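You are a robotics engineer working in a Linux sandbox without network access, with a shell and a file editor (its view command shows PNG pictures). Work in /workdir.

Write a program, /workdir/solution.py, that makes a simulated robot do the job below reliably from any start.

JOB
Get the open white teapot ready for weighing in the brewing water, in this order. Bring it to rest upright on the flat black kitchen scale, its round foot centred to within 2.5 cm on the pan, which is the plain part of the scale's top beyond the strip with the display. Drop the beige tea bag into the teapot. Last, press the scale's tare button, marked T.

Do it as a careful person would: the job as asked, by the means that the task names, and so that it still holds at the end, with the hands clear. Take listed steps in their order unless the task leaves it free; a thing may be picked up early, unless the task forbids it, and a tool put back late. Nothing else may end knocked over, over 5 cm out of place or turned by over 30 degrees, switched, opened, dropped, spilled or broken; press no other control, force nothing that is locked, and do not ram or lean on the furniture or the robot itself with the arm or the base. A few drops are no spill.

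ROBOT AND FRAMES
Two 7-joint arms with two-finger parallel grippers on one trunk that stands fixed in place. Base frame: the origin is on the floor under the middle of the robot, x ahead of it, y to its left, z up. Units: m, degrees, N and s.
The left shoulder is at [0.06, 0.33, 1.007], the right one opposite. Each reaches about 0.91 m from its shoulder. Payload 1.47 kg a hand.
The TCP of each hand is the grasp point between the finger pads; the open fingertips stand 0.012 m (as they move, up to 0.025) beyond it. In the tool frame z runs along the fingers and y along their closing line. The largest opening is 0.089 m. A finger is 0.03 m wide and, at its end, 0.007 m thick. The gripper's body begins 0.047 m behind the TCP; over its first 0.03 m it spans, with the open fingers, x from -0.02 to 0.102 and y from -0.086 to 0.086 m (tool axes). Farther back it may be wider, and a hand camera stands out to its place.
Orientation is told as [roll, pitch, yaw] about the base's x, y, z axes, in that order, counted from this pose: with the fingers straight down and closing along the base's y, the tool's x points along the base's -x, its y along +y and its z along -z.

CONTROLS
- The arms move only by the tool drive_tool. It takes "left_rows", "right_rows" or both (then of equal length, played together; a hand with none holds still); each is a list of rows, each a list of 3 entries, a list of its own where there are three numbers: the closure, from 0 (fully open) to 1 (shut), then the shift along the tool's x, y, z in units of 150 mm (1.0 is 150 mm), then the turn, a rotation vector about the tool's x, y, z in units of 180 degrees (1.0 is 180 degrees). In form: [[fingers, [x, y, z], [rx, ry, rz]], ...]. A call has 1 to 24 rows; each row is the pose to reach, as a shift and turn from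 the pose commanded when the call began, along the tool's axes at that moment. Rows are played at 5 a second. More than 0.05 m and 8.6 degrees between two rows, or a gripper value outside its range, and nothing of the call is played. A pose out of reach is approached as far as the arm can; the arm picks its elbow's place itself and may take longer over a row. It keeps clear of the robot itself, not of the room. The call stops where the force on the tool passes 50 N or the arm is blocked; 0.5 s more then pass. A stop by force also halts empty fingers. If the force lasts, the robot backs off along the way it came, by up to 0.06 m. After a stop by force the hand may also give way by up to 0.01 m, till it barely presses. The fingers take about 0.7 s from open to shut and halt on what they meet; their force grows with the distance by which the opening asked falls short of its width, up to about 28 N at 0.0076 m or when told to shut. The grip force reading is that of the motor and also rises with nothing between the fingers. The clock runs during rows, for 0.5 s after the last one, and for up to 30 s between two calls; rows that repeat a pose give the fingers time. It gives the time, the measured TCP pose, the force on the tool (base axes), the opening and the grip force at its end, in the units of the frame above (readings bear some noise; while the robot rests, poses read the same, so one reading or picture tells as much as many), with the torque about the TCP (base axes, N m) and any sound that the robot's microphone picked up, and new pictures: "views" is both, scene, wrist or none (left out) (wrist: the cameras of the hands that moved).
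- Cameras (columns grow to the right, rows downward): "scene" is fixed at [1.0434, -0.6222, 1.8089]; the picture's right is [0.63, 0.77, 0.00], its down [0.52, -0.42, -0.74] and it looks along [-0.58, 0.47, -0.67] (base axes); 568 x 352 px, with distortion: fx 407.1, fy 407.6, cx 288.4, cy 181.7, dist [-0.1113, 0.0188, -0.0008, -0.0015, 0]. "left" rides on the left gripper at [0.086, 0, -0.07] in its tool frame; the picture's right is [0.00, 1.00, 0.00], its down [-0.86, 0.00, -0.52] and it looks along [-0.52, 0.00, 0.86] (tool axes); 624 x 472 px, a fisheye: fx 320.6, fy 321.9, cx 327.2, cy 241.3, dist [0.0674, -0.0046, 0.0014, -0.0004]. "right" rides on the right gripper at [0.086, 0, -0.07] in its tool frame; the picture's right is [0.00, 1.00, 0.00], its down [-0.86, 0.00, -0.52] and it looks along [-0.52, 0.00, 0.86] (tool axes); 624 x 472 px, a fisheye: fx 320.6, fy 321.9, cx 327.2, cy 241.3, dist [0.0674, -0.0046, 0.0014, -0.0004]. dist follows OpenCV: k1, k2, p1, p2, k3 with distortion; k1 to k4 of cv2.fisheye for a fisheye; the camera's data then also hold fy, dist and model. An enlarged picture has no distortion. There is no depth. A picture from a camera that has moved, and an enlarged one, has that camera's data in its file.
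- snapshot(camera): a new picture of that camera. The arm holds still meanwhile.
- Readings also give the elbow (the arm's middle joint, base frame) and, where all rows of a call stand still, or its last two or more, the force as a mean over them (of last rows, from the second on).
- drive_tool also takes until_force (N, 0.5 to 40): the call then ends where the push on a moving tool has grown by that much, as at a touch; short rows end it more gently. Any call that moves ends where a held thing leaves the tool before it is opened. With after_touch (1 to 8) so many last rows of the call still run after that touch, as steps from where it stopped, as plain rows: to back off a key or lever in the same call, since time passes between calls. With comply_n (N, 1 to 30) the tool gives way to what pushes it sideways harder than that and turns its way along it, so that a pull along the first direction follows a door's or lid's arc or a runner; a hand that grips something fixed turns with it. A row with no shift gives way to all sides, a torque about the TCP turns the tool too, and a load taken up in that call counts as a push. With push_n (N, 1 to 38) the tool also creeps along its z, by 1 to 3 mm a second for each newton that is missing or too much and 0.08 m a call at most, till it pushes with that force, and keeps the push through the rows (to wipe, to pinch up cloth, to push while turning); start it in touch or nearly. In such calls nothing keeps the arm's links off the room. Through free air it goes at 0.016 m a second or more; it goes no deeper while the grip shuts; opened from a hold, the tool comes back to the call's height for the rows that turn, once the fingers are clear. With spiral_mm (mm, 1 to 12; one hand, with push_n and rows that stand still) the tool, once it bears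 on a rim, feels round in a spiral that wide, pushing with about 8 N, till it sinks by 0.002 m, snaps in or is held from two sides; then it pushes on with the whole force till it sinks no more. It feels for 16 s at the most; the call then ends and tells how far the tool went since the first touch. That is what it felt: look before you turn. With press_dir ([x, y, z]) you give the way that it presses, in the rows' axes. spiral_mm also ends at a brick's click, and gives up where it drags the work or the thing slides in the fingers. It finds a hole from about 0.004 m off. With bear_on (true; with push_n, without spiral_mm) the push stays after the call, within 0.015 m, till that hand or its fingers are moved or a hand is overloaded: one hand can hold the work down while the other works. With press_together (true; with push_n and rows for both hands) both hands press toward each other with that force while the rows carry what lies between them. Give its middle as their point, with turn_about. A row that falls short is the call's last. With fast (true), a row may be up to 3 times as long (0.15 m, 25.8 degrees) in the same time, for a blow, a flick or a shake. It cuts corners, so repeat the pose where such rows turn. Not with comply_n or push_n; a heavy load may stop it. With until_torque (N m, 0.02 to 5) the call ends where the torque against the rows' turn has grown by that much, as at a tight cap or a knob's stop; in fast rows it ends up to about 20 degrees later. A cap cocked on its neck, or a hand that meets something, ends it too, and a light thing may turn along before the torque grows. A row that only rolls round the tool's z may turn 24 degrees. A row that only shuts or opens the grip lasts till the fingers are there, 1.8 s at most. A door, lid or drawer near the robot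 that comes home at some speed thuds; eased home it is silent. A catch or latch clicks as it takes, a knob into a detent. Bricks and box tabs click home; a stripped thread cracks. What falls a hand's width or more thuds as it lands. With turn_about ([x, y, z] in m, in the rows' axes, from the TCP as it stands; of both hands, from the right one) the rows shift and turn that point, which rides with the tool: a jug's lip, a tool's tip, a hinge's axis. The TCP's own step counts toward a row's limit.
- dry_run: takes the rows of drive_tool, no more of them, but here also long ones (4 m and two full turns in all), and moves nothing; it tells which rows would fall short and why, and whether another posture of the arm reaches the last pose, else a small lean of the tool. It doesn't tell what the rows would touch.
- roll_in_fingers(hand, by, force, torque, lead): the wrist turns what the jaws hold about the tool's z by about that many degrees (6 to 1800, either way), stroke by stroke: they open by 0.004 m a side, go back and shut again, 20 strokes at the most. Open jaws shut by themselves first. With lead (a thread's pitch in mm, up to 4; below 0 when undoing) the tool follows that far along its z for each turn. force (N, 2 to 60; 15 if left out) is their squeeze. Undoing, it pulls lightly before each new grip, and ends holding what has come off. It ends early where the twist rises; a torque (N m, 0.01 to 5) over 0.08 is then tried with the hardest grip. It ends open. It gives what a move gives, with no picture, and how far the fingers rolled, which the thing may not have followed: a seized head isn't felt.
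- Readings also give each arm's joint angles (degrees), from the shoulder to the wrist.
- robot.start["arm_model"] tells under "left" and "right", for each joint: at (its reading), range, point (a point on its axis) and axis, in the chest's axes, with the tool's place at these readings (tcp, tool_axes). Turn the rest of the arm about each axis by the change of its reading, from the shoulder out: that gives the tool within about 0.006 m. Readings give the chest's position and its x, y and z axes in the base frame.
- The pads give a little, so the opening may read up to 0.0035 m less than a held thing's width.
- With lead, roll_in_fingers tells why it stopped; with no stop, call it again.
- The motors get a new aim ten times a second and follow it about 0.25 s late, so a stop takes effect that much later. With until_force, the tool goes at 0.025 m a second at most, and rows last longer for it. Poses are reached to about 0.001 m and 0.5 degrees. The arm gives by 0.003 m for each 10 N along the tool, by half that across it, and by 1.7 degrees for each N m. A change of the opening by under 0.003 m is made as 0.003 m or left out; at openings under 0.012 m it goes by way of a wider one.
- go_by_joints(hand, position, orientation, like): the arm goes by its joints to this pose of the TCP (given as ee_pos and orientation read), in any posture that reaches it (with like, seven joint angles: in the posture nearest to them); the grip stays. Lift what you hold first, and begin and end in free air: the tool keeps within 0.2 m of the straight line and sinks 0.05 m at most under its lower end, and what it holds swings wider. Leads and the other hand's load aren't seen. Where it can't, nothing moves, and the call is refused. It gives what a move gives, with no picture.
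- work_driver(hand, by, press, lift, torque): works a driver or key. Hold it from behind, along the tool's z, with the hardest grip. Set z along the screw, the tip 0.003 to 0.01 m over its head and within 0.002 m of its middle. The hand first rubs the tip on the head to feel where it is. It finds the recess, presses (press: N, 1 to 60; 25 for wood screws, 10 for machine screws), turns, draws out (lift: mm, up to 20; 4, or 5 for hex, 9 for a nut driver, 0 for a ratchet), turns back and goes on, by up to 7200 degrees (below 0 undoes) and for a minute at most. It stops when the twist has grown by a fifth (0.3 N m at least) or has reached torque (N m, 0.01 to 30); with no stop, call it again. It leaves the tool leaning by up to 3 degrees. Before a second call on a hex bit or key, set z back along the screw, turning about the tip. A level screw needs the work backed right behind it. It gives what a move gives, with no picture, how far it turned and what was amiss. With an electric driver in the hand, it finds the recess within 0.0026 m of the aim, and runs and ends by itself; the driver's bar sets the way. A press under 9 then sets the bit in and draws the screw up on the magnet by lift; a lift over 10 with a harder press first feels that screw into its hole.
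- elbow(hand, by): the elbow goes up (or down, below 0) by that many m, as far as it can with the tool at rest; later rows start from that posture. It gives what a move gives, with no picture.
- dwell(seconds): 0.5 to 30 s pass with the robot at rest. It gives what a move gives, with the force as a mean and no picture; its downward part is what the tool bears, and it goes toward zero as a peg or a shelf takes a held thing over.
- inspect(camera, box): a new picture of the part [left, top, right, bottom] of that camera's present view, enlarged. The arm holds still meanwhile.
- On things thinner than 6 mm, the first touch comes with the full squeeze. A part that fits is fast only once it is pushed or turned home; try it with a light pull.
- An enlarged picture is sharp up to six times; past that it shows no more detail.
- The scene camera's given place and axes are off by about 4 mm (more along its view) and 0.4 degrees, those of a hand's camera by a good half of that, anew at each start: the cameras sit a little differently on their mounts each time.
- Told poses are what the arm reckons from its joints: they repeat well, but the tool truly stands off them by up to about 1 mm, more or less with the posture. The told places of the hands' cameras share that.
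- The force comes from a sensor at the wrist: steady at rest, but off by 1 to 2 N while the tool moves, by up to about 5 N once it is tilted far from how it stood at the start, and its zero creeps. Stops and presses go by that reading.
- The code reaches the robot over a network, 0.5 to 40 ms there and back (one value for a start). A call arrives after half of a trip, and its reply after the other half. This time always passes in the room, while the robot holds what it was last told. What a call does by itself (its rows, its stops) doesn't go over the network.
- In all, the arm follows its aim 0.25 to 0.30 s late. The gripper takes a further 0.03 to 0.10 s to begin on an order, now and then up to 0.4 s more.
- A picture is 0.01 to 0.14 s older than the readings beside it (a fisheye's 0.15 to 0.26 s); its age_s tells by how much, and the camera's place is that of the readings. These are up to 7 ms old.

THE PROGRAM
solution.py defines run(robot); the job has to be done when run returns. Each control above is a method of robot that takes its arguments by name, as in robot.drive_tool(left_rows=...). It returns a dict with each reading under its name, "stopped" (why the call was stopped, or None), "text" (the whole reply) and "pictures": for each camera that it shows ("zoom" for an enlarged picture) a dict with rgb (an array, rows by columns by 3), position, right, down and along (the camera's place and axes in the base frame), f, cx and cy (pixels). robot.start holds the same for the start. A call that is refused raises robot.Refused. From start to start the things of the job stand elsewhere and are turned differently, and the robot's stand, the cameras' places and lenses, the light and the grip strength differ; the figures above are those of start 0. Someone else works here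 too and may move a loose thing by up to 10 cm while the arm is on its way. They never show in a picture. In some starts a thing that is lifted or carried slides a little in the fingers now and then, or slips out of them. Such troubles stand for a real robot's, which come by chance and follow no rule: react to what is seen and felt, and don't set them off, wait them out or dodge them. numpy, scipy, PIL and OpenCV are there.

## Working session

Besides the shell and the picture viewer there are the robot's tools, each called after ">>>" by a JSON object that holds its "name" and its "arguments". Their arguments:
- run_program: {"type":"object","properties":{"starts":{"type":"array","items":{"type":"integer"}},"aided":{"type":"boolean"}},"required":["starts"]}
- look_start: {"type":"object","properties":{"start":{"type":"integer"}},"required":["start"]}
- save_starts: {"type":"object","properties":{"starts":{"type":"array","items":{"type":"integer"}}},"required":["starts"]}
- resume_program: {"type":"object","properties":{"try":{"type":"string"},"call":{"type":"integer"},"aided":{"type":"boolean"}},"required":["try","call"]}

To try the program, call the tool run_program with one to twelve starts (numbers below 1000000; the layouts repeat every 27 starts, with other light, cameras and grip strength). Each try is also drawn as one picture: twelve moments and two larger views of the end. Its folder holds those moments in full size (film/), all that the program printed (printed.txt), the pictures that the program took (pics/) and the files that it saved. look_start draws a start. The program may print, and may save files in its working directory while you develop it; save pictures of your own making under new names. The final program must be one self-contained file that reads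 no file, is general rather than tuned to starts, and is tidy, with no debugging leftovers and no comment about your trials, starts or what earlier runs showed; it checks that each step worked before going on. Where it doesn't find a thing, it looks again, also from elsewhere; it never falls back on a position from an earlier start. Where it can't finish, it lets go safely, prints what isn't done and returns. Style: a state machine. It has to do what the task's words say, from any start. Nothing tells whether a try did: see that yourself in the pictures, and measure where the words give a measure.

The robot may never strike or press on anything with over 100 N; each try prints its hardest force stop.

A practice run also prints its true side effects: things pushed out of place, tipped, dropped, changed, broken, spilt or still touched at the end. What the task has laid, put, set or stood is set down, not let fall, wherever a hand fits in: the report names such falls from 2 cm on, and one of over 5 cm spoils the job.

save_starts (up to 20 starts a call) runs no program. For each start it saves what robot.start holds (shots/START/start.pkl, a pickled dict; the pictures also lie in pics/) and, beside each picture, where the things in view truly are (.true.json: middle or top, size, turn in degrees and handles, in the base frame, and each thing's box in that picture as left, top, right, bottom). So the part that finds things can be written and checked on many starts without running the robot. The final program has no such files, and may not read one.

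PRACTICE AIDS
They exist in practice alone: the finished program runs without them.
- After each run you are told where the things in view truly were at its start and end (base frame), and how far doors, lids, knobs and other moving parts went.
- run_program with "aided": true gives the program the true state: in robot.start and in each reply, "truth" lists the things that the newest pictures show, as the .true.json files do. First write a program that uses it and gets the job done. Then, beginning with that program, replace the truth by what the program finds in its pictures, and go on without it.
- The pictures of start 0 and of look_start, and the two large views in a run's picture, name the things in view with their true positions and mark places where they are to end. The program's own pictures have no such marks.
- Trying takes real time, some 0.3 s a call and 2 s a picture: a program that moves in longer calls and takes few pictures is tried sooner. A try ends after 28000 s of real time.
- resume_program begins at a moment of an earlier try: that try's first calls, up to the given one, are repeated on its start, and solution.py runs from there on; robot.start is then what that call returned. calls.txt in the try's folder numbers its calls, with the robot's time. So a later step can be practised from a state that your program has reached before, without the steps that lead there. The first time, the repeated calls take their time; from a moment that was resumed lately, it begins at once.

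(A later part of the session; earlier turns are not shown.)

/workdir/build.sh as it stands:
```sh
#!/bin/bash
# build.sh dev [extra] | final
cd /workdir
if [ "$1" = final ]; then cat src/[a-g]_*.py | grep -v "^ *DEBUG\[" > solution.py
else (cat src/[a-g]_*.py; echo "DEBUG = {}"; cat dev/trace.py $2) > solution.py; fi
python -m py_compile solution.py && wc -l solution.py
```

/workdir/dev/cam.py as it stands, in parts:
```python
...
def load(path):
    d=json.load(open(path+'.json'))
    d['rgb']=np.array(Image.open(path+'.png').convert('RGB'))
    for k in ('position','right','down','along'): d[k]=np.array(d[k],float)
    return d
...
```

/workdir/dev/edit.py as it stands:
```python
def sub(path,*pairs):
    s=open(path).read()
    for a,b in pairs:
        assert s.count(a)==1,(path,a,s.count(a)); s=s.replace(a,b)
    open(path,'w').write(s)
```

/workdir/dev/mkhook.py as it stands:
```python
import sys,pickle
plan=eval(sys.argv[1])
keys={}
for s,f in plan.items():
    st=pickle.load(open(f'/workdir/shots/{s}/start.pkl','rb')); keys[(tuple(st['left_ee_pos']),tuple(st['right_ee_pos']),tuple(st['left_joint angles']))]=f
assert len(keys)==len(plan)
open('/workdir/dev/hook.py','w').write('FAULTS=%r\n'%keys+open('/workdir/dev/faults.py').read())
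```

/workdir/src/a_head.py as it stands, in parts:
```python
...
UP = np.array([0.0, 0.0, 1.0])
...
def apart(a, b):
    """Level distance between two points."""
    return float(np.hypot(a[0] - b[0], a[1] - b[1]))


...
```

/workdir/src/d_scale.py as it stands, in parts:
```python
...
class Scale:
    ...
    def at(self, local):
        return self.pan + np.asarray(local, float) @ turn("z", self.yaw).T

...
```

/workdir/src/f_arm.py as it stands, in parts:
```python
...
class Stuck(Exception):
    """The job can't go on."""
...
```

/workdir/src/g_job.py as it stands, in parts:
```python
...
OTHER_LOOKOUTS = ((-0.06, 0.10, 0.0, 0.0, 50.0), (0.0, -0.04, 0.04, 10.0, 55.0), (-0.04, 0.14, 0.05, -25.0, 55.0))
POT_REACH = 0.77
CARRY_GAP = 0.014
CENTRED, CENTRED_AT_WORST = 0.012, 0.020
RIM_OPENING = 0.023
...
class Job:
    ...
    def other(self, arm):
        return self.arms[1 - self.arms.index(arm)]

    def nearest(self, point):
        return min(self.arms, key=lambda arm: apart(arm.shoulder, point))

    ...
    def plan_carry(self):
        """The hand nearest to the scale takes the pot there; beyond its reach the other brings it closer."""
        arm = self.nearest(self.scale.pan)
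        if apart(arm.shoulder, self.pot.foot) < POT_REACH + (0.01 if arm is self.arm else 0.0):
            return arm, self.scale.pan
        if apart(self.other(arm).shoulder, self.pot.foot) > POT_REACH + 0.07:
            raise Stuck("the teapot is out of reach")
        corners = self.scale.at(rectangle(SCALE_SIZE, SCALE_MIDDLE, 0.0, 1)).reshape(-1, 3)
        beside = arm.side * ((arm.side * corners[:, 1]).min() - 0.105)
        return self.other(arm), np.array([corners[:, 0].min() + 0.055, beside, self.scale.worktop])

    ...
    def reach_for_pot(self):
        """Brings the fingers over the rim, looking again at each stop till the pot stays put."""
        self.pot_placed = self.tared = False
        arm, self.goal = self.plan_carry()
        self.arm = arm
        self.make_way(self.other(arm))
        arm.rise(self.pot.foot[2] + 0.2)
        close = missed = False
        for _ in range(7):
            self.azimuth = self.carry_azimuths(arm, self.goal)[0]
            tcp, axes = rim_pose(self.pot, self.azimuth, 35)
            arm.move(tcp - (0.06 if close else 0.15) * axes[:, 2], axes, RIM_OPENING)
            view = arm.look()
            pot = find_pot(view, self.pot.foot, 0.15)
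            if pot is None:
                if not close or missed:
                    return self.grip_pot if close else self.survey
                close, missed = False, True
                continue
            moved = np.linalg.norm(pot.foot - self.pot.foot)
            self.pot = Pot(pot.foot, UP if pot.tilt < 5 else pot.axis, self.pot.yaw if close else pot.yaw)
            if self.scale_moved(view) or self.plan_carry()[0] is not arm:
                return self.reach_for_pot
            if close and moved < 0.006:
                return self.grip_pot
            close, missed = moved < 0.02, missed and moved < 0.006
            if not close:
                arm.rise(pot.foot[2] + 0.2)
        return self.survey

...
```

```bash
cd /workdir && cat src/b_view* src/c_pot*
```

```text
# ---------------------------------------------------------------- pictures

@dataclass
class Fit:
    values: np.ndarray
    seen: np.ndarray
    matched: np.ndarray

    def share(self, part=slice(None), visible=0.25):
        """The share of the visible strokes that lie on an edge; hidden ones count beyond a limit."""
        seen = self.seen[part]
        return self.matched[part].sum() / max(seen.sum(), visible * len(seen))


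class View:
    """One picture of a wrist camera, in log colour."""

    def __init__(self, picture, shift=0.0):
        self.eye = np.array(picture["position"], float) + shift
        self.axes = np.array([picture[k] for k in ("right", "down", "along")], float)
        self.focal = np.array([picture["f"], picture.get("fy", picture["f"])])
        self.centre = np.array([picture["cx"], picture["cy"]])
        self.lens = picture["dist"] if picture.get("model") == "fisheye" else None
        rgb = cv2.GaussianBlur(np.asarray(picture["rgb"], np.float32), (0, 0), 0.7)
        self.red, self.green, self.blue = np.moveaxis(np.log(rgb + 10), -1, 0)
        rows, columns = np.indices(self.red.shape)
        self.hidden = np.hypot(columns - self.centre[0], rows - self.centre[1]) > 1.1 * self.focal[0]
        if self.lens is None:
            self.hidden[:] = False

    def pixels(self, points):
        q = (points - self.eye) @ self.axes.T
        radius = np.hypot(q[..., 0], q[..., 1]) + 1e-9
        angle = np.arctan2(radius, q[..., 2])
        if self.lens is None:
            spread = np.tan(np.minimum(angle, 1.5))
        else:
            angle = np.minimum(angle, 1.5)
            spread = angle * np.polyval([*self.lens[::-1], 1.0], angle ** 2)
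        return q[..., :2] * (spread / radius)[..., None] * self.focal + self.centre

    def outline_of(self, points):
        """The pixels within the hull of some points."""
        mask = np.zeros(self.hidden.shape, np.uint8)
        cv2.fillConvexPoly(mask, cv2.convexHull(self.pixels(points).reshape(-1, 2).astype(np.int32)), 1)
        return mask > 0

    def masked(self, image, also=False):
        return np.where(self.hidden | also, np.nan, image).astype(np.float32)

    @staticmethod
    def read(image, pixels):
        return map_coordinates(image, [pixels[..., 1], pixels[..., 0]], order=1, cval=np.nan)

    def sample(self, image, points):
        return self.read(image, self.pixels(points))

    def across(self, model):
        """Pixel middles of strokes, and the directions from their left side to their right."""
        ends = self.pixels(model)
        along = unit(ends[..., 1, :] - ends[..., 0, :] + 1e-9)
        return ends.mean(-2), np.stack([-along[..., 1], along[..., 0]], -1)

    def fit(self, image, model, start, slack, reaches, contrast):
        """Moves a model's strokes, bright on their left, onto the edges of an image.

        model maps values to strokes; slack is how far each value may be off its start;
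        reaches are the widths of the search in pixels, round by round.
        """
        start, slack = np.array(start, float), np.array(slack, float)
        values = start
        for reach in reaches:
            middle, normal = self.across(model(values))
            steps = np.arange(-reach - 1.5, reach + 1.6, 0.25)
            profile = self.read(image, middle[:, None] + steps[:, None] * normal[:, None])
            seen = np.isfinite(profile).all(1)
            profile = np.exp(np.nan_to_num(profile))
            drop, steps = (profile[:, :-12] - profile[:, 12:]) / profile.mean(1, keepdims=True), steps[6:-6]
            best = np.argmax(drop * (1 - 0.5 * (steps / reach) ** 2), 1)
            strong = seen & (drop[np.arange(len(best)), best] > contrast)
            edge = middle + steps[best, None] * normal

            def misses(v):
                return ((self.pixels(model(v)).mean(-2) - edge) * normal).sum(-1)

            values = least_squares(lambda v: np.r_[misses(v)[strong], (v - start) / slack], values,
                                   x_scale=slack, loss="soft_l1", f_scale=max(0.5, reach / 8), max_nfev=15).x
        return Fit(values, seen, strong & (np.abs(misses(values)) < 0.6 * reaches[-1]))


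class Plan:
    """A picture laid out on a level plane, for matching flat shapes at any turn."""

    def __init__(self, view, image, centre, half, cell):
        steps = np.arange(-half, half + cell / 2, cell)
        x, y = np.meshgrid(steps, steps, indexing="ij")
        self.points = np.stack([x, y, 0 * x], -1) + centre
        values = view.sample(image, self.points)
        self.seen = np.isfinite(values).astype(np.float32)
        self.values = np.nan_to_num(values).astype(np.float32)
        self.cell = cell

    def box(self, yaw, size, middle=(0.0, 0.0), grow=0.0, extent=0.0):
        """A kernel that covers a turned rectangle."""
        count = int(extent / self.cell)
        steps = np.arange(-count, count + 1) * self.cell
        x, y = np.meshgrid(steps, steps, indexing="ij")
        local = np.stack([x, y], -1) @ turn("z", yaw)[:2, :2] - middle
        inside = (np.array(size) / 2 + grow - np.abs(local)).min(-1)
        return np.clip(inside / self.cell + 0.5, 0, 1).astype(np.float32)

    def mean(self, kernel, visible=0.4):
        """The mean under a kernel at every place; NaN where too little of it is in view."""
        total, weight = (cv2.filter2D(q, -1, kernel, borderType=cv2.BORDER_CONSTANT)
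                         for q in (self.values, self.seen))
        return np.where(weight > visible * kernel.sum(), total / np.maximum(weight, 1e-3), np.nan)

    def peaks(self, score, yaws, floor):
        """Up to three places and turns, well apart, that score above a floor; the best first."""
        scores = np.nan_to_num([score(yaw) for yaw in yaws], nan=floor)
        for _ in range(3):
            k, i, j = np.unravel_index(np.argmax(scores), scores.shape)
            if scores[k, i, j] > floor:
                DEBUG['peak'] = scores[k, i, j]
                yield self.points[i, j], float(yaws[k])
            scores[:, np.linalg.norm(self.points - self.points[i, j], axis=-1) < 0.03] = floor


def gripper_pixels(view, tcp, axes, opening):
    """The part of a wrist picture that the hand itself covers."""
    tip, pad = finger_length(opening), opening / 2
    mask = np.zeros(view.hidden.shape, bool)
    for side in (1, -1):
        finger = [(pad - 0.003, tip + 0.003), (pad + 0.010, tip + 0.003), (pad - 0.003, tip - 0.05), (pad + 0.02, tip - 0.045)]
        link = [(pad - 0.003, tip - 0.04), (pad + 0.024, tip - 0.04), (0.0, -0.05), (0.08, -0.045), (0.09, -0.07)]
        for part in (finger, link):
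            corners = np.array([(x, side * y, z) for y, z in part for x in (-0.017, 0.019)])
            mask |= view.outline_of(tcp + corners @ axes.T)
    mask[int(view.pixels(tcp + axes @ [0.02, 0.0, -0.038])[1]):] = True
    return mask


def camera_error(view, tcp, axes, opening):
    """How far a camera sits off its told place, in tool axes, as its open fingers show it."""
    pad, tip = opening / 2 + 0.0007, finger_length(opening)
    finger = np.concatenate([strokes((-0.015, pad, tip - 0.032), (-0.015, pad, tip - 0.003), 12),
                             strokes((-0.012, pad, tip), (0.012, pad, tip), 10),
                             strokes((0.015, pad + 0.006, tip - 0.002), (0.015, pad + 0.006, tip - 0.015), 10)])
    fingers = np.concatenate([finger, finger[:, ::-1] * [1, -1, 1]])
    image = view.masked(view.red)
    fits = [view.fit(image, lambda v: tcp + (fingers - v) @ axes.T, start, [0.004] * 3, (10, 6, 3, 2), 0.12)
            for start in ([0, 0, 0], [0, 0.003, 0], [0, -0.003, 0], [0.003, 0, 0], [-0.003, 0, 0])]
    best = max(fits, key=Fit.share)
    return best.values if best.share() > 0.7 and np.linalg.norm(best.values) < 0.012 else None


# ---------------------------------------------------------------- the teapot

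@dataclass
class Pot:
    foot: np.ndarray
    axis: np.ndarray
    yaw: float = 0.0

    def at(self, height):
        return self.foot + height * self.axis

    @property
    def tilt(self):
        return float(np.degrees(np.arccos(min(self.axis[2], 1.0))))

    @property
    def lean(self):
        """The turn that takes an upright pot to this one."""
        return Rotation.align_vectors([self.axis], [UP])[0].as_matrix()

    def limb(self, shape, azimuth):
        """Points of a limb that stands out toward an azimuth, or toward each of several."""
        flat = heading(np.asarray(azimuth, float))[..., None, :] * shape[:, :1]
        return self.foot + (flat + shape[:, 1:] * UP) @ self.lean.T

    def distance(self, points):
        """How near a set of points comes to the pot."""
        limbs = self.limb(np.vstack([LIMB, LIMB_HULL[1:4]]), [self.yaw, self.yaw + 180]).reshape(-1, 3)
        return min(np.linalg.norm(points - self.at(BALL_HEIGHT), axis=1).min() - BALL_RADIUS,
                   np.linalg.norm(points[:, None] - limbs, axis=2).min() - 0.01)

    def pixels(self, view):
        """The part of a picture that the pot may cover."""
        mask = view.outline_of(ball_outline(view.eye, self.at(BALL_HEIGHT), BALL_RADIUS + 0.004, 32))
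        margin = 0.012 * np.concatenate([np.eye(3), -np.eye(3)])[:, None]
        for azimuth in (self.yaw, self.yaw + 180):
            mask |= view.outline_of(self.limb(LIMB_HULL, azimuth) + margin)
        return mask


def ball_outline(eye, centre, radius, count):
    """The outline of a ball as seen from an eye, with the ball on the strokes' left."""
    distance = np.linalg.norm(eye - centre, axis=-1, keepdims=True)
    toward, sine = (eye - centre) / distance, np.minimum(radius / distance, 0.95)
    return circle(centre + toward * radius * sine, toward, radius * np.sqrt(1 - sine ** 2), count)


def pot_strokes(eye, centre, axis, count):
    """First the body's outline, then the mouth's, both with the white china on the left."""
    mouth = circle(centre + (MOUTH_HEIGHT - BALL_HEIGHT) * axis, axis, [MOUTH_RADIUS], count)
    return np.concatenate([ball_outline(eye, centre, BALL_RADIUS, count), mouth[..., ::-1, :]], -3)


def fit_pot(view, centre, visible=0.25):
    """The pot whose body is near a centre, or None; visible is the least share of it that must show."""
    image, count = view.masked(view.blue), 48
    reach = max(4.0, 0.010 * view.focal[0] / np.linalg.norm(centre - view.eye))
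    body = view.fit(image, lambda v: ball_outline(view.eye, v, BALL_RADIUS, count), centre,
                    [0.01] * 3, (reach, reach / 2), 0.06).values

    def axis(v):
        return unit(np.stack([v[..., 0], v[..., 1], 1 + 0 * v[..., 0]], -1))

    leans = np.stack(np.meshgrid(*[np.linspace(-0.6, 0.6, 25)] * 2), -1).reshape(-1, 2)
    mouths = circle(body + (MOUTH_HEIGHT - BALL_HEIGHT) * axis(leans), axis(leans), [MOUTH_RADIUS], 32)
    scores = edge_score(view, image, mouths[..., ::-1, :], reach / 4) - 0.05 * np.linalg.norm(leans, axis=1)
    fit = view.fit(image, lambda v: pot_strokes(view.eye, v[:3], axis(v[3:]), count),
                   np.r_[body, leans[np.argmax(scores)]], [0.01] * 3 + [0.1] * 2,
                   (reach / 2, reach / 3, max(2.0, reach / 5)), 0.06)
    up = axis(fit.values[3:])
    pot = Pot(fit.values[:3] - BALL_HEIGHT * up, up)
    DEBUG['pot'] = (fit.share(slice(count), visible), fit.share(slice(count, None), visible), pot)
    shares = [fit.share(part, visible) for part in (slice(count), slice(count, None))]
    return pot if min(shares) > 0.55 and sum(shares) > 1.5 else None


def edge_score(view, image, model, width):
    """The mean step from bright to dark across sets of strokes."""
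    middle, normal = view.across(model)
    step = view.read(image, middle - width * normal) - view.read(image, middle + width * normal)
    seen = np.isfinite(step).sum(-1)
    return np.nansum(np.clip(step, -0.2, 0.35), -1) / np.maximum(seen, 0.6 * step.shape[-1])


def pot_yaw(view, image, pot):
    """The line through handle and spout: where both lie on the whitest pixels."""
    azimuths = np.arange(0.0, 360.0, 2.0)
    points, aside = pot.limb(LIMB, azimuths), 0.02 * heading(azimuths + 90)[:, None]
    middle, left, right = (view.sample(image, points + k * aside) for k in (0, 1, -1))
    ridge = np.nan_to_num(np.clip(middle - np.fmax(left, right), -0.3, 0.3)).sum(1).reshape(2, -1).sum(0)
    return wrap(float(azimuths[np.argmax(sum(np.roll(ridge, k) for k in range(-2, 3)))]), 180.0)


def find_pot(view, around, half):
    """The teapot with its foot within half of a point, or None."""
    image = view.masked(view.blue)
    cell = 0.006 if half > 0.05 else 0.003
    steps = np.arange(-half, half + cell / 2, cell)
    centres = np.stack(np.meshgrid(steps, steps, [BALL_HEIGHT]), -1).reshape(-1, 3) + around
    centres = centres[np.linalg.norm(centres - view.eye, axis=1) > 1.1 * BALL_RADIUS]
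    width = 0.005 * view.focal[0] / np.linalg.norm(centres - view.eye, axis=1)[:, None, None]
    model = pot_strokes(view.eye, centres, np.broadcast_to(UP, centres.shape), 20)
    scores = edge_score(view, image, model[:, :20], width) + 0.5 * edge_score(view, image, model[:, 20:], width)
    for _ in range(3):
        centre = centres[np.argmax(scores)]
        pot = fit_pot(view, centre)
        if pot and abs(pot.foot[2] - around[2]) < 0.05:
            pot.yaw = pot_yaw(view, image, pot)
            return pot
        scores[np.linalg.norm(centres - centre, axis=1) < 0.02] = -9
    return None
```

```bash
cd /workdir && cat src/d_scale*; cat dev/trace.py; cat dev/edit.py; ls runs/020_start0 runs/020_start0/pics | head -80
```

```text
# ---------------------------------------------------------------- the scale

@dataclass
class Scale:
    pan: np.ndarray
    yaw: float

    def at(self, local):
        return self.pan + np.asarray(local, float) @ turn("z", self.yaw).T

    def local(self, point):
        return (point - self.pan) @ turn("z", self.yaw)

    def clearance(self, point):
        """Level distance of a point from the scale's outline; below 0 over the scale."""
        beyond = np.abs(self.local(point)[:2] - SCALE_MIDDLE) - np.array(SCALE_SIZE) / 2
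        return float(np.linalg.norm(np.maximum(beyond, 0)) + min(beyond.max(), 0))

    @property
    def worktop(self):
        return self.pan[2] - SCALE_HEIGHT


SCALE_OUTLINE = rectangle(SCALE_SIZE, SCALE_MIDDLE, 0.02, 14).reshape(-1, 2, 3)
DISPLAY_OUTLINE = rectangle(DISPLAY_SIZE, DISPLAY_MIDDLE, 0.003, 5).reshape(-1, 2, 3)


def fit_scale(view, guesses, pot, height_slack=0.001):
    """The scale that lies near one of some guesses, or None."""
    image = view.masked(view.green, pot.pixels(view) if pot else False)
    reach = max(4.0, 0.010 * view.focal[0] / np.linalg.norm(guesses[0].pan - view.eye))

    def edges(v):
        scale = Scale(v[:3], v[3])
        plate = silhouette(scale.at(SCALE_OUTLINE), view.eye, SCALE_HEIGHT / 3)
        return np.concatenate([plate[:, ::-1], scale.at(DISPLAY_OUTLINE)])

    fit = max((view.fit(image, edges, np.r_[guess.pan, guess.yaw], [0.01, 0.01, height_slack, 5.0],
                        (reach, reach / 2, max(2.5, reach / 4)), 0.2) for guess in guesses), key=Fit.share)
    DEBUG['scale'] = (DEBUG.get('peak', 0), fit.share(visible=0.35), Scale(fit.values[:3], float(fit.values[3])))
    return Scale(fit.values[:3], float(fit.values[3])) if fit.share(visible=0.35) > 0.7 else None


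def find_scale(view, around, half, pot=None, height_slack=0.001):
    """The scale with its pan within half of a point, or None: a dark plate with a bright display."""
    image = view.masked(view.green, pot.pixels(view) if pot else False)
    plan = Plan(view, image, around, half + 0.17, 0.004)
    near = np.abs(plan.points - around).max(-1) <= half

    def score(yaw):
        plate = [plan.box(yaw, SCALE_SIZE, SCALE_MIDDLE, grow, 0.18) for grow in (-0.025, -0.004, 0.004, 0.016)]
        display = [plan.box(yaw, DISPLAY_SIZE, DISPLAY_MIDDLE, grow, 0.18) for grow in (-0.001, 0.003, 0.009)]
        dark = plan.mean((plate[1] - plate[0]) * (1 - display[1]), 0.25)
        outline = plan.mean(plate[3] - plate[2], 0.25) - dark
        lit = plan.mean(display[0], 0.15) - np.maximum(plan.mean(display[2] - display[1], 0.15), dark)
        return np.where(near, outline + lit + np.minimum(outline, lit), np.nan)

    for pan, yaw in plan.peaks(score, np.arange(-180, 180, 6), 1.3):
        # Seen from aside, the dark wall and its shadow draw the first guess toward the eye.
        wall = SCALE_HEIGHT * (pan - view.eye) * [1, 1, 0] / (view.eye[2] - pan[2])
        scale = fit_scale(view, [Scale(pan + share * wall, yaw) for share in (0.0, 0.5, 1.0)], pot, height_slack)
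        if scale:
            return scale
    return None


def shows_weight(view, scale, pot):
    """Whether the display bears digits at its ends, which "0 g" leaves blank; None if they are hidden."""
    image = view.masked(view.green, pot.pixels(view))
    x, y = np.meshgrid(np.linspace(-0.007, 0.007, 15), np.linspace(0.016, 0.026, 15))
    ends = [view.sample(image, scale.at(np.stack([x + DISPLAY_MIDDLE[0], side * y, 0 * x], -1))) for side in (1, -1)]
    ink = [np.nanpercentile(end, 90) - np.nanpercentile(end, 10) for end in ends if np.isfinite(end).mean() > 0.7]
    DEBUG['ink'] = ink
    return max(ink) > 0.4 if ink else None


def wood_colour(view, scale):
    """The log colour of the worktop round the scale."""
    ring = scale.at(rectangle(np.add(SCALE_SIZE, 0.06), SCALE_MIDDLE, 0.0, 30) - SCALE_HEIGHT * UP)
    colours = np.stack([view.sample(view.masked(c), ring).ravel() for c in (view.red, view.green, view.blue)], 1)
    colours = colours[np.isfinite(colours).all(1)]
    warmth = colours[:, 0] - colours[:, 2]
    return np.median(colours[warmth > np.percentile(warmth, 25)], 0)


# ---------------------------------------------------------------- the tea bag

@dataclass
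class Bag:
    middle: np.ndarray
    yaw: float


BAG_OUTLINE = rectangle(BAG_SIZE, (0.0, 0.0), 0.005, 10).reshape(-1, 2, 3)


def beige(view, wood):
    """How like the bag each pixel is, about 0 to 1: less orange than the worktop, yet not white, green or black."""
    red = cv2.GaussianBlur(view.red - view.green, (0, 0), 0.8) - (wood[0] - wood[1])
    blue = cv2.GaussianBlur(view.blue - view.green, (0, 0), 0.8) - (wood[2] - wood[1])
    light = view.green - wood[1]
    likeness = np.clip((0.15 * np.maximum(light, -0.4) - red) / 0.15, 0, 1.2)
    for gate in ((red + 0.26) / 0.05, (0.05 - 0.85 * red - blue) / 0.04, (light + 1.3) / 0.3):
        likeness = likeness * np.clip(gate, 0, 1)
    return likeness


def find_bag(view, wood, around, half, pot=None):
    """The tea bag lying flat within half of a point on its top, or None."""
    likeness = view.masked(beige(view, wood), pot.pixels(view) if pot else False)
    plan = Plan(view, likeness, around, half + 0.04, 0.003 if half > 0.1 else 0.002)
    image = view.blue + 0.3 * likeness
    length, width = BAG_SIZE
    sides = [((0.007, width), (k * (length / 2 + 0.009), 0)) for k in (1, -1)]
    sides += [((length, 0.007), (0, k * (width / 2 + 0.009))) for k in (1, -1)]

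    def score(yaw):
        beside = np.array([plan.mean(plan.box(yaw, size, middle, 0, 0.05), 0.3) for size, middle in sides])
        inner = plan.mean(plan.box(yaw, BAG_SIZE, (0, 0), -0.002, 0.05), 0.6)
        return inner - 0.6 * np.fmax.reduce(beside) - 0.1 * np.nan_to_num(beside, nan=0.3).sum(0)

    def outline(v):
        top = (BAG_OUTLINE * [v[3], v[4], 1.0]) @ turn("z", v[2]).T + np.r_[v[:2], around[2]]
        return silhouette(top, view.eye, BAG_HEIGHT / 2)

    for middle, yaw in plan.peaks(score, np.arange(-90, 90, 10), 0.3):
        reach = max(4.0, 0.006 * view.focal[0] / np.linalg.norm(middle - view.eye))
        fits = [view.fit(image, outline, np.r_[middle[:2], yaw + swing, 1.0, 1.0],
                         [0.005, 0.005, 10.0, 0.015, 0.015], (reach, reach, max(2.2, reach * 0.4)), 0.16)
                for swing in range(0, 180, 30)]
        fit = max(fits, key=lambda f: f.share() - np.abs(f.values[3:] - 1).sum())
        DEBUG['bag'] = (DEBUG['peak'], fit.share(visible=0.7), Bag(np.r_[fit.values[:2], around[2]], wrap(float(fit.values[2]), 180.0)))
        if fit.share(visible=0.7) > 0.75 and np.abs(fit.values[3:] - 1).max() < 0.15:
            return Bag(np.r_[fit.values[:2], around[2]], wrap(float(fit.values[2]), 180.0))
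    return None


def bag_between(view, wood, tcp, axes, opening):
    """Whether the bag fills the gap from pad to pad anywhere along the fingers."""
    y, x = np.meshgrid(np.linspace(-0.42, 0.42, 9) * opening, np.linspace(-0.04, 0.02, 31))
    gap = tcp + np.stack([x, y, finger_length(opening) - 0.004 + 0 * x], -1) @ axes.T
    samples = np.nan_to_num(view.sample(beige(view, wood), gap)).astype(np.float32)
    likeness = cv2.blur(samples, (1, 9))[4:-4].min(1).max()
    DEBUG['held'] = likeness
    return likeness > 0.4


def bag_inside(view, pot):
    """Whether a yellowish patch shows through the pot's mouth."""
    mouth = view.outline_of(circle(pot.at(MOUTH_HEIGHT), pot.axis, [MOUTH_RADIUS - 0.003], 24)) & ~view.hidden
    yellow = cv2.GaussianBlur(view.green - view.blue, (0, 0), 2.0)
    patch = (yellow[mouth] > np.percentile(yellow[mouth], 55) + 0.06).mean()
    DEBUG['inside'] = patch
    return patch > 0.04

# ---- development trace
import pickle, builtins, io, traceback
class Log:
    def __init__(s,robot):
        s._r=robot; s.start=robot.start; s.Refused=robot.Refused; s._n=0; s._log={}; s.t=0
    def __getattr__(s,name):
        f=getattr(s._r,name)
        def g(**kw):
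            s._n+=1
            o=f(**kw); s.t=o.get('t',s.t)
            s._log[s._n]=dict(call=name,**{k:v for k,v in o.items() if k!='pictures'})
            if o.get('stopped') and 'as much as' not in o['text']: print('!! stop',s._n,o['text'].split('\n')[-1])
            if o.get('heard'): print('heard',s._n,o['heard'])
            return o
        return g
_run=run
def _fmt(r):
    if isinstance(r,Pot): return f"pot {np.round(r.foot,4)} tilt {r.tilt:.1f} yaw {r.yaw:.0f}"
    if isinstance(r,Scale): return f"scale {np.round(r.pan,4)} yaw {r.yaw:.1f}"
    if isinstance(r,Bag): return f"bag {np.round(r.middle,4)} yaw {r.yaw:.1f}"
    if isinstance(r,np.ndarray): return str(np.round(r,4))
    return str(r)
def run(robot):
    L=Log(robot); buf=io.StringIO(); keep=[]; seq=[]
    def note(*a): buf.write(f"[{L._n} {L.t}] "+' '.join(str(x) for x in a)+'\n')
    def p2(*a,**k): note(*a); keep.append(' '.join(str(x) for x in a)[:200])
    G=globals(); G['print']=p2
    def wrapf(name,key=None):
        f=G[name]
        def g(*a,**k):
            DEBUG.pop(key,None); r=f(*a,**k); d=DEBUG.get(key)
            note('   ',name,_fmt(r),'' if d is None else np.round(d[:2] if isinstance(d,tuple) else d,2)); return r
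        G[name]=g
    for n,k in (('find_pot','pot'),('find_scale','scale'),('fit_scale','scale'),('find_bag','bag'),('shows_weight','ink'),('bag_between','held'),('bag_inside','inside'),('camera_error',None)): wrapf(n,k)
    def wrapm(name,state):
        f=getattr(Job,name)
        def g(self,*a,**k):
            if state: note('STATE',name); seq.append(name)
            r=f(self,*a,**k)
            if not state: note('   ',name,_fmt(self.pot),'lift %.1f w %.4f'%(self.arm.lift-self.empty_lift,self.arm.width),np.round(DEBUG.get('pot',(0,0))[:2],2))
            return r
        g.__name__=name; setattr(Job,name,g)
    for n in 'survey reach_for_pot grip_pot carry_pot check_pot seek_bag reach_for_bag free_bag grip_bag drop_bag lost_bag press_tare recover'.split(): wrapm(n,True)
    for n in ('held_pot','set_pot_down'): wrapm(n,False)
    if 'HOOK' in G: G['HOOK'](L)
    try: _run(L)
    except Exception: p2(traceback.format_exc()[-190:]); buf.write(traceback.format_exc())
    finally:
        pickle.dump(L._log,open('log.pkl','wb')); open('full.txt','w').write(buf.getvalue()); builtins.print(' '.join(seq)); builtins.print('\n'.join(keep[:10]))
def sub(path,*pairs):
    s=open(path).read()
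    for a,b in pairs:
        assert s.count(a)==1,(path,a,s.count(a)); s=s.replace(a,b)
    open(path,'w').write(s)
runs/020_start0:
calls.txt
film
film.png
full.txt
log.pkl
pics
printed.txt
solution.py

runs/020_start0/pics:
000_left.json
000_left.png
000_right.json
000_right.png
000_scene.json
000_scene.png
008_left.json
008_left.png
012_right.json
012_right.png
017_left.json
017_left.png
020_left.json
020_left.png
029_left.json
029_left.png
033_left.json
033_left.png
051_left.json
051_left.png
055_left.json
055_left.png
066_left.json
066_left.png
070_left.json
070_left.png
081_left.json
081_left.png
085_left.json
085_left.png
096_left.json
096_left.png
099_left.json
099_left.png
110_left.json
110_left.png
114_left.json
114_left.png
125_left.json
125_left.png
128_left.json
128_left.png
```

```bash
cd /workdir && python -c "
import pickle
L=pickle.load(open('runs/020_start0/log.pkl','rb'))
for k in (46,47,48,49): print(k, L[k]['text'][:1500]); print()
"; cat runs/020_start0/printed.txt | tail -20
```

```text
46 t: 64.7
left_ee_pos: [0.5005, 0.2402, 1.1998]
left_orientation: [-0.1, 44.9, 171.9]
left_contact_force: [-0.6, -0.1, 0.3]
left_ft_torque: [0.02, -0.03, 0.02]
left_gripper_width: 0.0888
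left_grasp_force: 0.1
left_joint angles: [-23.1, -40.2, 25.6, 129.5, 27.9, 44.2, -16.8]
left_elbow: [-0.072, 0.249, 1.2611]
right_ee_pos: [0.4203, -0.3106, 1.1695]
right_orientation: [-0.1, 62.0, -148.0]
right_contact_force: [-0.2, 0.4, 0.0]
right_ft_torque: [-0.03, -0.02, -0.09]
right_gripper_width: 0.0888
right_grasp_force: 0.0
right_joint angles: [29.3, -67.8, -30.0, 155.0, -1.4, 31.4, -29.9]
right_elbow: [-0.149, -0.4769, 1.1602]
right joints allow a turn about the tool's z of: [250.0, -190.0]
chest position: [0.0001, -0.0002, 1.007]
chest axes: [[1.0, -0.0001, 0.0], [0.0001, 1.0, 0.0], [0.0, 0.0, 1.0]]

47 t: 68.4
left_ee_pos: [0.7076, -0.0157, 1.1581]
left_orientation: [-29.6, -11.5, 73.3]
left_contact_force: [0.2, -0.3, 0.3]
left_ft_torque: [0.06, 0.02, 0.04]
left_gripper_width: 0.0228
left_grasp_force: 0.1
left_joint angles: [25.0, 51.2, 41.4, 23.4, -54.6, 86.4, -71.6]
left_elbow: [0.274, 0.1912, 1.1601]
left hand out of reach, approached as far as the arm can: row 16 (row 16: the arm is stretched; short by 0.014 m and 4.0 degrees)
right_ee_pos: [0.4205, -0.3105, 1.1699]
right_orientation: [0.0, 61.8, -148.0]
right_contact_force: [-0.2, 0.4, 0.3]
right_ft_torque: [-0.06, 0.01, -0.1]
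right_gripper_width: 0.0888
right_grasp_force: 0.0
right_joint angles: [29.2, -67.6, -29.8, 154.9, -1.4, 31.4, -29.8]
right_elbow: [-0.149, -0.476, 1.1609]
left joints allow a turn about the tool's z of: [100.0, -250.0]
chest position: [0.0001, -0.0001, 1.007]
chest axes: [[1.0, -0.0001, -0.0001], [0.0001, 1.0, -0.0001], [0.0001, 0.0001, 1.0]]

48 t: 69.5
left_ee_pos: [0.7072, -0.0159, 1.1585]
left_orientation: [-29.6, -11.5, 73.2]
left_contact_force: [-0.2, 0.0, 0.1]
left_mean force: [-0.33, 0.06, 0.21]
left_ft_torque: [0.0, -0.02, 0.0]
left_gripper_width: 0.0228
left_grasp_force: 0.0
left_joint angles: [26.0, 52.0, 41.3, 21.4, -54.9, 87.1, -72.3]
left_elbow: [0.2739, 0.1869, 1.1561]
right_ee_pos: [0.4204, -0.3104, 1.1699]
right_orientation: [-0.1, 61.9, -148.0]
right_contact_force: [-0.1, 0.0, 0.3]
right_mean force: [-0.15, 0.07, 0.3]
right_ft_torque: [-0.02, 0.02, -0.05]
right_gripper_width: 0.0888
right_grasp_force: 0.1
right_joint angles: [29.2, -67.6, -29.8, 154.9, -1.4, 31.4, -29.8]
right_elbow: [-0.149, -0.476, 1.1609]
chest position: [0.0001, -0.0001, 1.007]
chest axes: [[1.0, 0.0, 0.0], [0.0, 1.0, 0.0], [0.0, 0.0, 1.0]]

49 t: 71.0
left_ee_pos: [0.6908, -0.0158, 1.1835]
left_orientation: [-29.9, -11.5, 73.2]
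left_contact_force: [-0.3, -0.1, 0.2]
left_ft_torque: [0.03, -0.04, 0.01]
left_gripper_width: 0.0228
left_grasp_force: 0.1
left_joint angles: [26.4, 48.3, 38.1, 23.5, -51.4, 88.2, -72.1]
left_elbow: [0.266, 0.1921, 1.171]
right_ee_pos: [0.4204, -0.3104, 1.1699]
right_orientation: [-0.1, 61.9, -148.0]
right_contact_force: [-0.1, -0.1, 0.2]
right_ft_torque: [-0.01, -0.01, -0.03]
right_gripper_width: 0.0888
right_grasp_force: 0.1
right_joint angles: [29.2, -67.6, -29.8, 154.9, -1.4, 31.4, -29.8]
right_elbow: [-0.149, -0.476, 1.1609]
left joints allow a turn about the tool's z of: [100.0, -250.0]
chest position: [0.0001, -0.0001, 1.007]
chest axes: [[1.0, 0.0, 0.0], [0.0, 1.0, 0.0], [0.0, 0.0, 1.0]]

survey reach_for_pot grip_pot carry_pot recover survey reach_for_pot recover survey reach_for_pot recover survey reach_for_pot recover survey reach_for_pot recover survey reach_for_pot recover survey reach_for_pot
fault ('potout', 0.03)
Trouble in carry_pot: injected: it left the tool
Trouble in reach_for_pot: the left arm stopped short: out of reach
Trouble in reach_for_pot: the left arm stopped short: out of reach
Trouble in reach_for_pot: the left arm stopped short: out of reach
Trouble in reach_for_pot: the left arm stopped short: out of reach
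Trouble in reach_for_pot: the left arm stopped short: out of reach
Trouble in reach_for_pot: the left arm stopped short: out of reach
Giving up: too many tries at recover.
Not done: teapot centred on the scale; tea bag in the teapot; tare pressed
```

View /workdir/runs/020_start0/film.png

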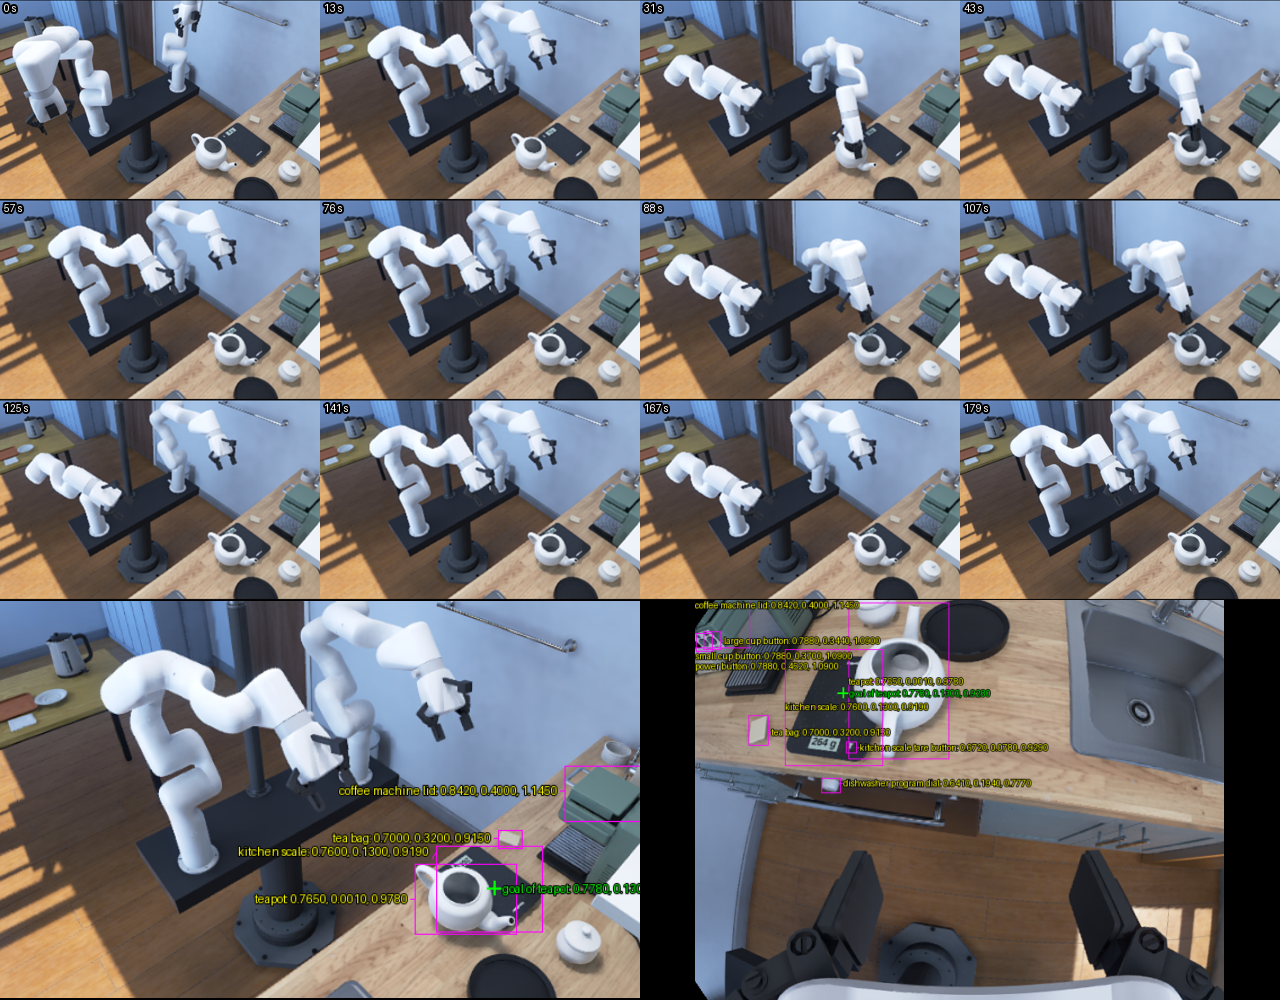

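```bash
cd /workdir && python - <<'E'
import sys; sys.path.insert(0,'dev')
from edit import sub
sub('src/g_job.py',
("""        arm = self.nearest(self.scale.pan)
        if apart(arm.shoulder, self.pot.foot) < POT_REACH + (0.01 if arm is self.arm else 0.0):
            return arm, self.scale.pan
        if apart(self.other(arm).shoulder, self.pot.foot) > POT_REACH + 0.07:
            raise Stuck("the teapot is out of reach")
""","""        arm, above = self.nearest(self.scale.pan), self.pot.at(WRIST_HEIGHT)
        if apart(self.nearest(above).shoulder, above) > POT_REACH + 0.07:
            raise Stuck("the teapot is out of reach")
        if arm is self.nearest(above) or apart(arm.shoulder, above) < POT_REACH + (0.01 if arm is self.arm else 0.0):
            return arm, self.scale.pan
"""),
("POT_REACH = 0.77\n","POT_REACH = 0.77\nWRIST_HEIGHT = 0.38  # over the pot's foot as it is gripped; a leaning pot takes the wrist along\n"))
E
python - <<'E'
import json,glob,pickle
for s in range(27):
    f=glob.glob(f'/workdir/shots/{s}/pics/*scene.true.json')
    d=json.load(open(f[0]))
    items=d if isinstance(d,list) else d.get('things',d)
    out=[]
    for it in (items if isinstance(items,list) else items.values()):
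        if it.get('name') in('teapot','kitchen scale'): out.append((it['name'],it.get('middle') or it.get('top')))
    print(s,out)
E
```

```text
0 [('teapot', None)]
1 [('teapot', None)]
2 [('teapot', None)]
3 [('teapot', None)]
4 [('teapot', None)]
5 [('teapot', None)]
6 [('teapot', None)]
7 [('teapot', None)]
8 [('teapot', None)]
9 [('teapot', None)]
10 [('teapot', None)]
11 [('teapot', None)]
12 [('teapot', None)]
13 [('teapot', None)]
14 [('teapot', None), ('teapot', [0.665, -0.049, 0.918])]
15 [('teapot', None)]
16 [('teapot', None)]
17 [('teapot', None)]
18 [('teapot', None)]
19 [('teapot', None)]
20 [('teapot', None), ('teapot', [0.617, -0.11, 0.918])]
21 [('teapot', None), ('teapot', [0.618, -0.151, 0.918])]
22 [('teapot', None)]
23 [('teapot', None)]
24 [('teapot', None)]
25 [('teapot', None)]
26 [('teapot', None)]
```

```bash
cd /workdir && python - <<'E'
import json,glob,pickle
for s in range(40):
    out={}
    for f in glob.glob(f'/workdir/shots/{s}/pics/*.true.json'):
        d=json.load(open(f))
        items=d if isinstance(d,list) else d.get('things',d)
        if s==0 and 'scene' in f: print(str(items)[:900])
        for it in (items if isinstance(items,list) else items.values()):
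            if it.get('name') in('teapot','kitchen scale','kitchen scale pan') or 'scale' in it.get('name',''):
                out.setdefault(it['name'],{k:v for k,v in it.items() if k in('position','middle','top','pos','centre','center')})
    print(s,out)
E
```

```text
[{'name': 'teapot', 'centre': [0.719, -0.074, 0.969], 'size': [0.253, 0.14, 0.119], 'yaw': -180.0, 'tilt': 0, 'foot_top_z': [0.91, 1.029], 'handles': [[0.598, -0.074, 0.978]], 'box': [339, 235, 422, 304]}, {'name': 'kitchen scale pan', 'top': [0.778, 0.13, 0.928], 'size': [0.146, 0.14], 'yaw': -92.0}, {'name': 'tea bag', 'centre': [0.7, 0.32, 0.915], 'corners': [[0.669, 0.331, 0.917], [0.683, 0.292, 0.917], [0.731, 0.31, 0.917], [0.717, 0.348, 0.917]], 'top_z': 0.919, 'box': [442, 203, 463, 219]}, {'name': 'kitchen scale tare button', 'centre': [0.672, 0.078, 0.929], 'handles': [[0.672, 0.078, 0.931]], 'moves': 'slides', 'axis': [0.0, 0.0, -1.0], 'now': -0.0, 'shut_open': [0.0, 0.002], 'box': [394, 239, 400, 244]}]
0 {'teapot': {'centre': [0.719, -0.074, 0.969]}, 'kitchen scale pan': {'top': [0.778, 0.13, 0.928]}, 'kitchen scale tare button': {'centre': [0.672, 0.078, 0.929]}}
1 {'teapot': {'centre': [0.622, -0.117, 0.969]}, 'kitchen scale pan': {'top': [0.678, 0.129, 0.928]}, 'kitchen scale tare button': {'centre': [0.572, 0.078, 0.929]}}
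2 {'teapot': {'centre': [0.667, -0.07, 0.969]}, 'kitchen scale pan': {'top': [0.728, 0.179, 0.928]}, 'kitchen scale tare button': {'centre': [0.622, 0.128, 0.929]}}
3 {'teapot': {'centre': [0.72, -0.161, 0.969]}, 'kitchen scale pan': {'top': [0.778, 0.13, 0.928]}, 'kitchen scale tare button': {'centre': [0.672, 0.078, 0.929]}}
4 {'teapot': {'centre': [0.668, -0.191, 0.969]}, 'kitchen scale pan': {'top': [0.728, 0.129, 0.928]}, 'kitchen scale tare button': {'centre': [0.622, 0.078, 0.929]}}
5 {'teapot': {'centre': [0.674, -0.016, 0.969]}, 'kitchen scale pan': {'top': [0.728, 0.18, 0.928]}, 'kitchen scale tare button': {'centre': [0.622, 0.128, 0.929]}}
6 {'teapot': {'centre': [0.62, -0.045, 0.969]}, 'kitchen scale pan': {'top': [0.678, 0.179, 0.928]}, 'kitchen scale tare button': {'centre': [0.572, 0.128, 0.929]}}
7 {'teapot': {'centre': [0.669, -0.175, 0.969]}, 'kitchen scale pan': {'top': [0.728, 0.179, 0.928]}, 'kitchen scale tare button': {'centre': [0.622, 0.128, 0.929]}}
8 {'teapot': {'centre': [0.673, -0.05, 0.969]}, 'kitchen scale pan': {'top': [0.728, 0.129, 0.928]}, 'kitchen scale tare button': {'centre': [0.622, 0.078, 0.929]}}
9 {'teapot': {'centre': [0.625, -0.055, 0.969]}, 'kitchen scale pan': {'top': [0.678, 0.129, 0.928]}, 'kitchen scale tare button': {'centre': [0.572, 0.078, 0.929]}}
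10 {'teapot': {'centre': [0.671, -0.044, 0.969]}, 'kitchen scale pan': {'top': [0.728, 0.18, 0.928]}, 'kitchen scale tare button': {'centre': [0.622, 0.128, 0.929]}}
11 {'teapot': {'centre': [0.668, -0.023, 0.969]}, 'kitchen scale pan': {'top': [0.728, 0.179, 0.928]}, 'kitchen scale tare button': {'centre': [0.622, 0.128, 0.929]}}
12 {'teapot': {'centre': [0.668, -0.119, 0.969]}, 'kitchen scale pan': {'top': [0.728, 0.18, 0.928]}, 'kitchen scale tare button': {'centre': [0.622, 0.128, 0.929]}}
13 {'teapot': {'centre': [0.667, -0.118, 0.969]}, 'kitchen scale pan': {'top': [0.728, 0.129, 0.928]}, 'kitchen scale tare button': {'centre': [0.622, 0.078, 0.929]}}
14 {'teapot': {'centre': [0.669, -0.049, 0.969]}, 'kitchen scale pan': {'top': [0.728, 0.18, 0.928]}, 'kitchen scale tare button': {'centre': [0.622, 0.128, 0.929]}}
15 {'teapot': {'centre': [0.67, -0.058, 0.969]}, 'kitchen scale pan': {'top': [0.728, 0.179, 0.928]}}
16 {'teapot': {'centre': [0.676, -0.017, 0.969]}, 'kitchen scale pan': {'top': [0.728, 0.179, 0.928]}, 'kitchen scale tare button': {'centre': [0.622, 0.128, 0.929]}}
17 {'teapot': {'centre': [0.667, -0.113, 0.969]}, 'kitchen scale pan': {'top': [0.728, 0.13, 0.928]}, 'kitchen scale tare button': {'centre': [0.622, 0.078, 0.929]}}
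18 {'teapot': {'centre': [0.668, -0.05, 0.969]}, 'kitchen scale pan': {'top': [0.728, 0.18, 0.928]}, 'kitchen scale tare button': {'centre': [0.622, 0.128, 0.929]}}
19 {'teapot': {'centre': [0.625, -0.16, 0.969]}, 'kitchen scale pan': {'top': [0.678, 0.129, 0.928]}, 'kitchen scale tare button': {'centre': [0.572, 0.078, 0.929]}}
20 {'teapot': {'centre': [0.621, -0.11, 0.969]}, 'kitchen scale pan': {'top': [0.678, 0.179, 0.928]}, 'kitchen scale tare button': {'centre': [0.572, 0.128, 0.929]}}
21 {'teapot': {'centre': [0.622, -0.151, 0.969]}, 'kitchen scale pan': {'top': [0.678, 0.13, 0.928]}, 'kitchen scale tare button': {'centre': [0.572, 0.078, 0.929]}}
22 {'teapot': {'centre': [0.725, -0.212, 0.969]}, 'kitchen scale pan': {'top': [0.778, 0.129, 0.928]}, 'kitchen scale tare button': {'centre': [0.672, 0.078, 0.929]}}
23 {'teapot': {'centre': [0.668, -0.02, 0.969]}, 'kitchen scale pan': {'top': [0.728, 0.179, 0.928]}, 'kitchen scale tare button': {'centre': [0.622, 0.128, 0.929]}}
24 {'teapot': {'centre': [0.674, 0.004, 0.969]}, 'kitchen scale pan': {'top': [0.728, 0.179, 0.928]}, 'kitchen scale tare button': {'centre': [0.622, 0.128, 0.929]}}
25 {'teapot': {'centre': [0.624, -0.077, 0.969]}, 'kitchen scale pan': {'top': [0.678, 0.179, 0.928]}, 'kitchen scale tare button': {'centre': [0.572, 0.128, 0.929]}}
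26 {'teapot': {'centre': [0.674, -0.123, 0.969]}, 'kitchen scale pan': {'top': [0.728, 0.13, 0.928]}, 'kitchen scale tare button': {'centre': [0.622, 0.078, 0.929]}}
27 {'teapot': {'centre': [0.719, -0.074, 0.969]}, 'kitchen scale pan': {'top': [0.778, 0.129, 0.928]}, 'kitchen scale tare button': {'centre': [0.672, 0.078, 0.929]}}
28 {'teapot': {'centre': [0.622, -0.117, 0.969]}, 'kitchen scale pan': {'top': [0.678, 0.129, 0.928]}, 'kitchen scale tare button': {'centre': [0.572, 0.078, 0.929]}}
29 {'teapot': {'centre': [0.667, -0.07, 0.969]}, 'kitchen scale pan': {'top': [0.728, 0.18, 0.928]}, 'kitchen scale tare button': {'centre': [0.622, 0.128, 0.929]}}
30 {'teapot': {'centre': [0.72, -0.161, 0.969]}, 'kitchen scale pan': {'top': [0.778, 0.13, 0.928]}, 'kitchen scale tare button': {'centre': [0.672, 0.078, 0.929]}}
31 {'teapot': {'centre': [0.668, -0.191, 0.969]}, 'kitchen scale pan': {'top': [0.728, 0.129, 0.928]}, 'kitchen scale tare button': {'centre': [0.622, 0.078, 0.929]}}
32 {'teapot': {'centre': [0.674, -0.016, 0.969]}, 'kitchen scale pan': {'top': [0.728, 0.18, 0.928]}, 'kitchen scale tare button': {'centre': [0.622, 0.128, 0.929]}}
33 {'teapot': {'centre': [0.62, -0.045, 0.969]}, 'kitchen scale pan': {'top': [0.678, 0.179, 0.928]}, 'kitchen scale tare button': {'centre': [0.572, 0.128, 0.929]}, 'kitchen scale': {'centre': [0.66, 0.18, 0.919]}}
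34 {'teapot': {'centre': [0.669, -0.175, 0.969]}, 'kitchen scale pan': {'top': [0.728, 0.179, 0.928]}, 'kitchen scale tare button': {'centre': [0.622, 0.128, 0.929]}}
35 {'teapot': {'centre': [0.673, -0.05, 0.969]}, 'kitchen scale pan': {'top': [0.728, 0.129, 0.928]}, 'kitchen scale tare button': {'centre': [0.622, 0.078, 0.929]}}
36 {'teapot': {'centre': [0.625, -0.055, 0.969]}, 'kitchen scale pan': {'top': [0.678, 0.13, 0.928]}, 'kitchen scale tare button': {'centre': [0.572, 0.078, 0.929]}, 'kitchen scale': {'centre': [0.66, 0.13, 0.919]}}
37 {'teapot': {'centre': [0.671, -0.044, 0.969]}, 'kitchen scale pan': {'top': [0.728, 0.18, 0.928]}, 'kitchen scale tare button': {'centre': [0.622, 0.128, 0.929]}}
38 {'teapot': {'centre': [0.668, -0.023, 0.969]}, 'kitchen scale pan': {'top': [0.728, 0.18, 0.928]}, 'kitchen scale tare button': {'centre': [0.622, 0.128, 0.929]}}
39 {'teapot': {'centre': [0.668, -0.119, 0.969]}, 'kitchen scale pan': {'top': [0.728, 0.179, 0.928]}, 'kitchen scale tare button': {'centre': [0.622, 0.128, 0.929]}}
```

```bash
cd /workdir && python - <<'E'
import sys; sys.path.insert(0,'dev')
from edit import sub
sub('src/g_job.py',
("""        arm, above = self.nearest(self.scale.pan), self.pot.at(WRIST_HEIGHT)
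""","""        arm = self.nearest(self.scale.pan)
        above = self.pot.at(WRIST_HEIGHT) if self.pot.tilt > LEANING else self.pot.foot
"""),
("UP if pot.tilt < 5 else pot.axis","pot.axis if pot.tilt > LEANING else UP"),
("CARRY_GAP = 0.014\n","LEANING = 5.0\nCARRY_GAP = 0.014\n"))
E
python dev/mkhook.py "{0:('potout',0.03),27:('potout',0.025),30:('potout',0.035),22:('potout',0.03),13:('potout',0.03),9:('bag',4,0.5),6:('bag',4,0.5),1:('bag',4,0.4)}" && ./build.sh dev dev/hook.py
```

```text
1268 solution.py
```

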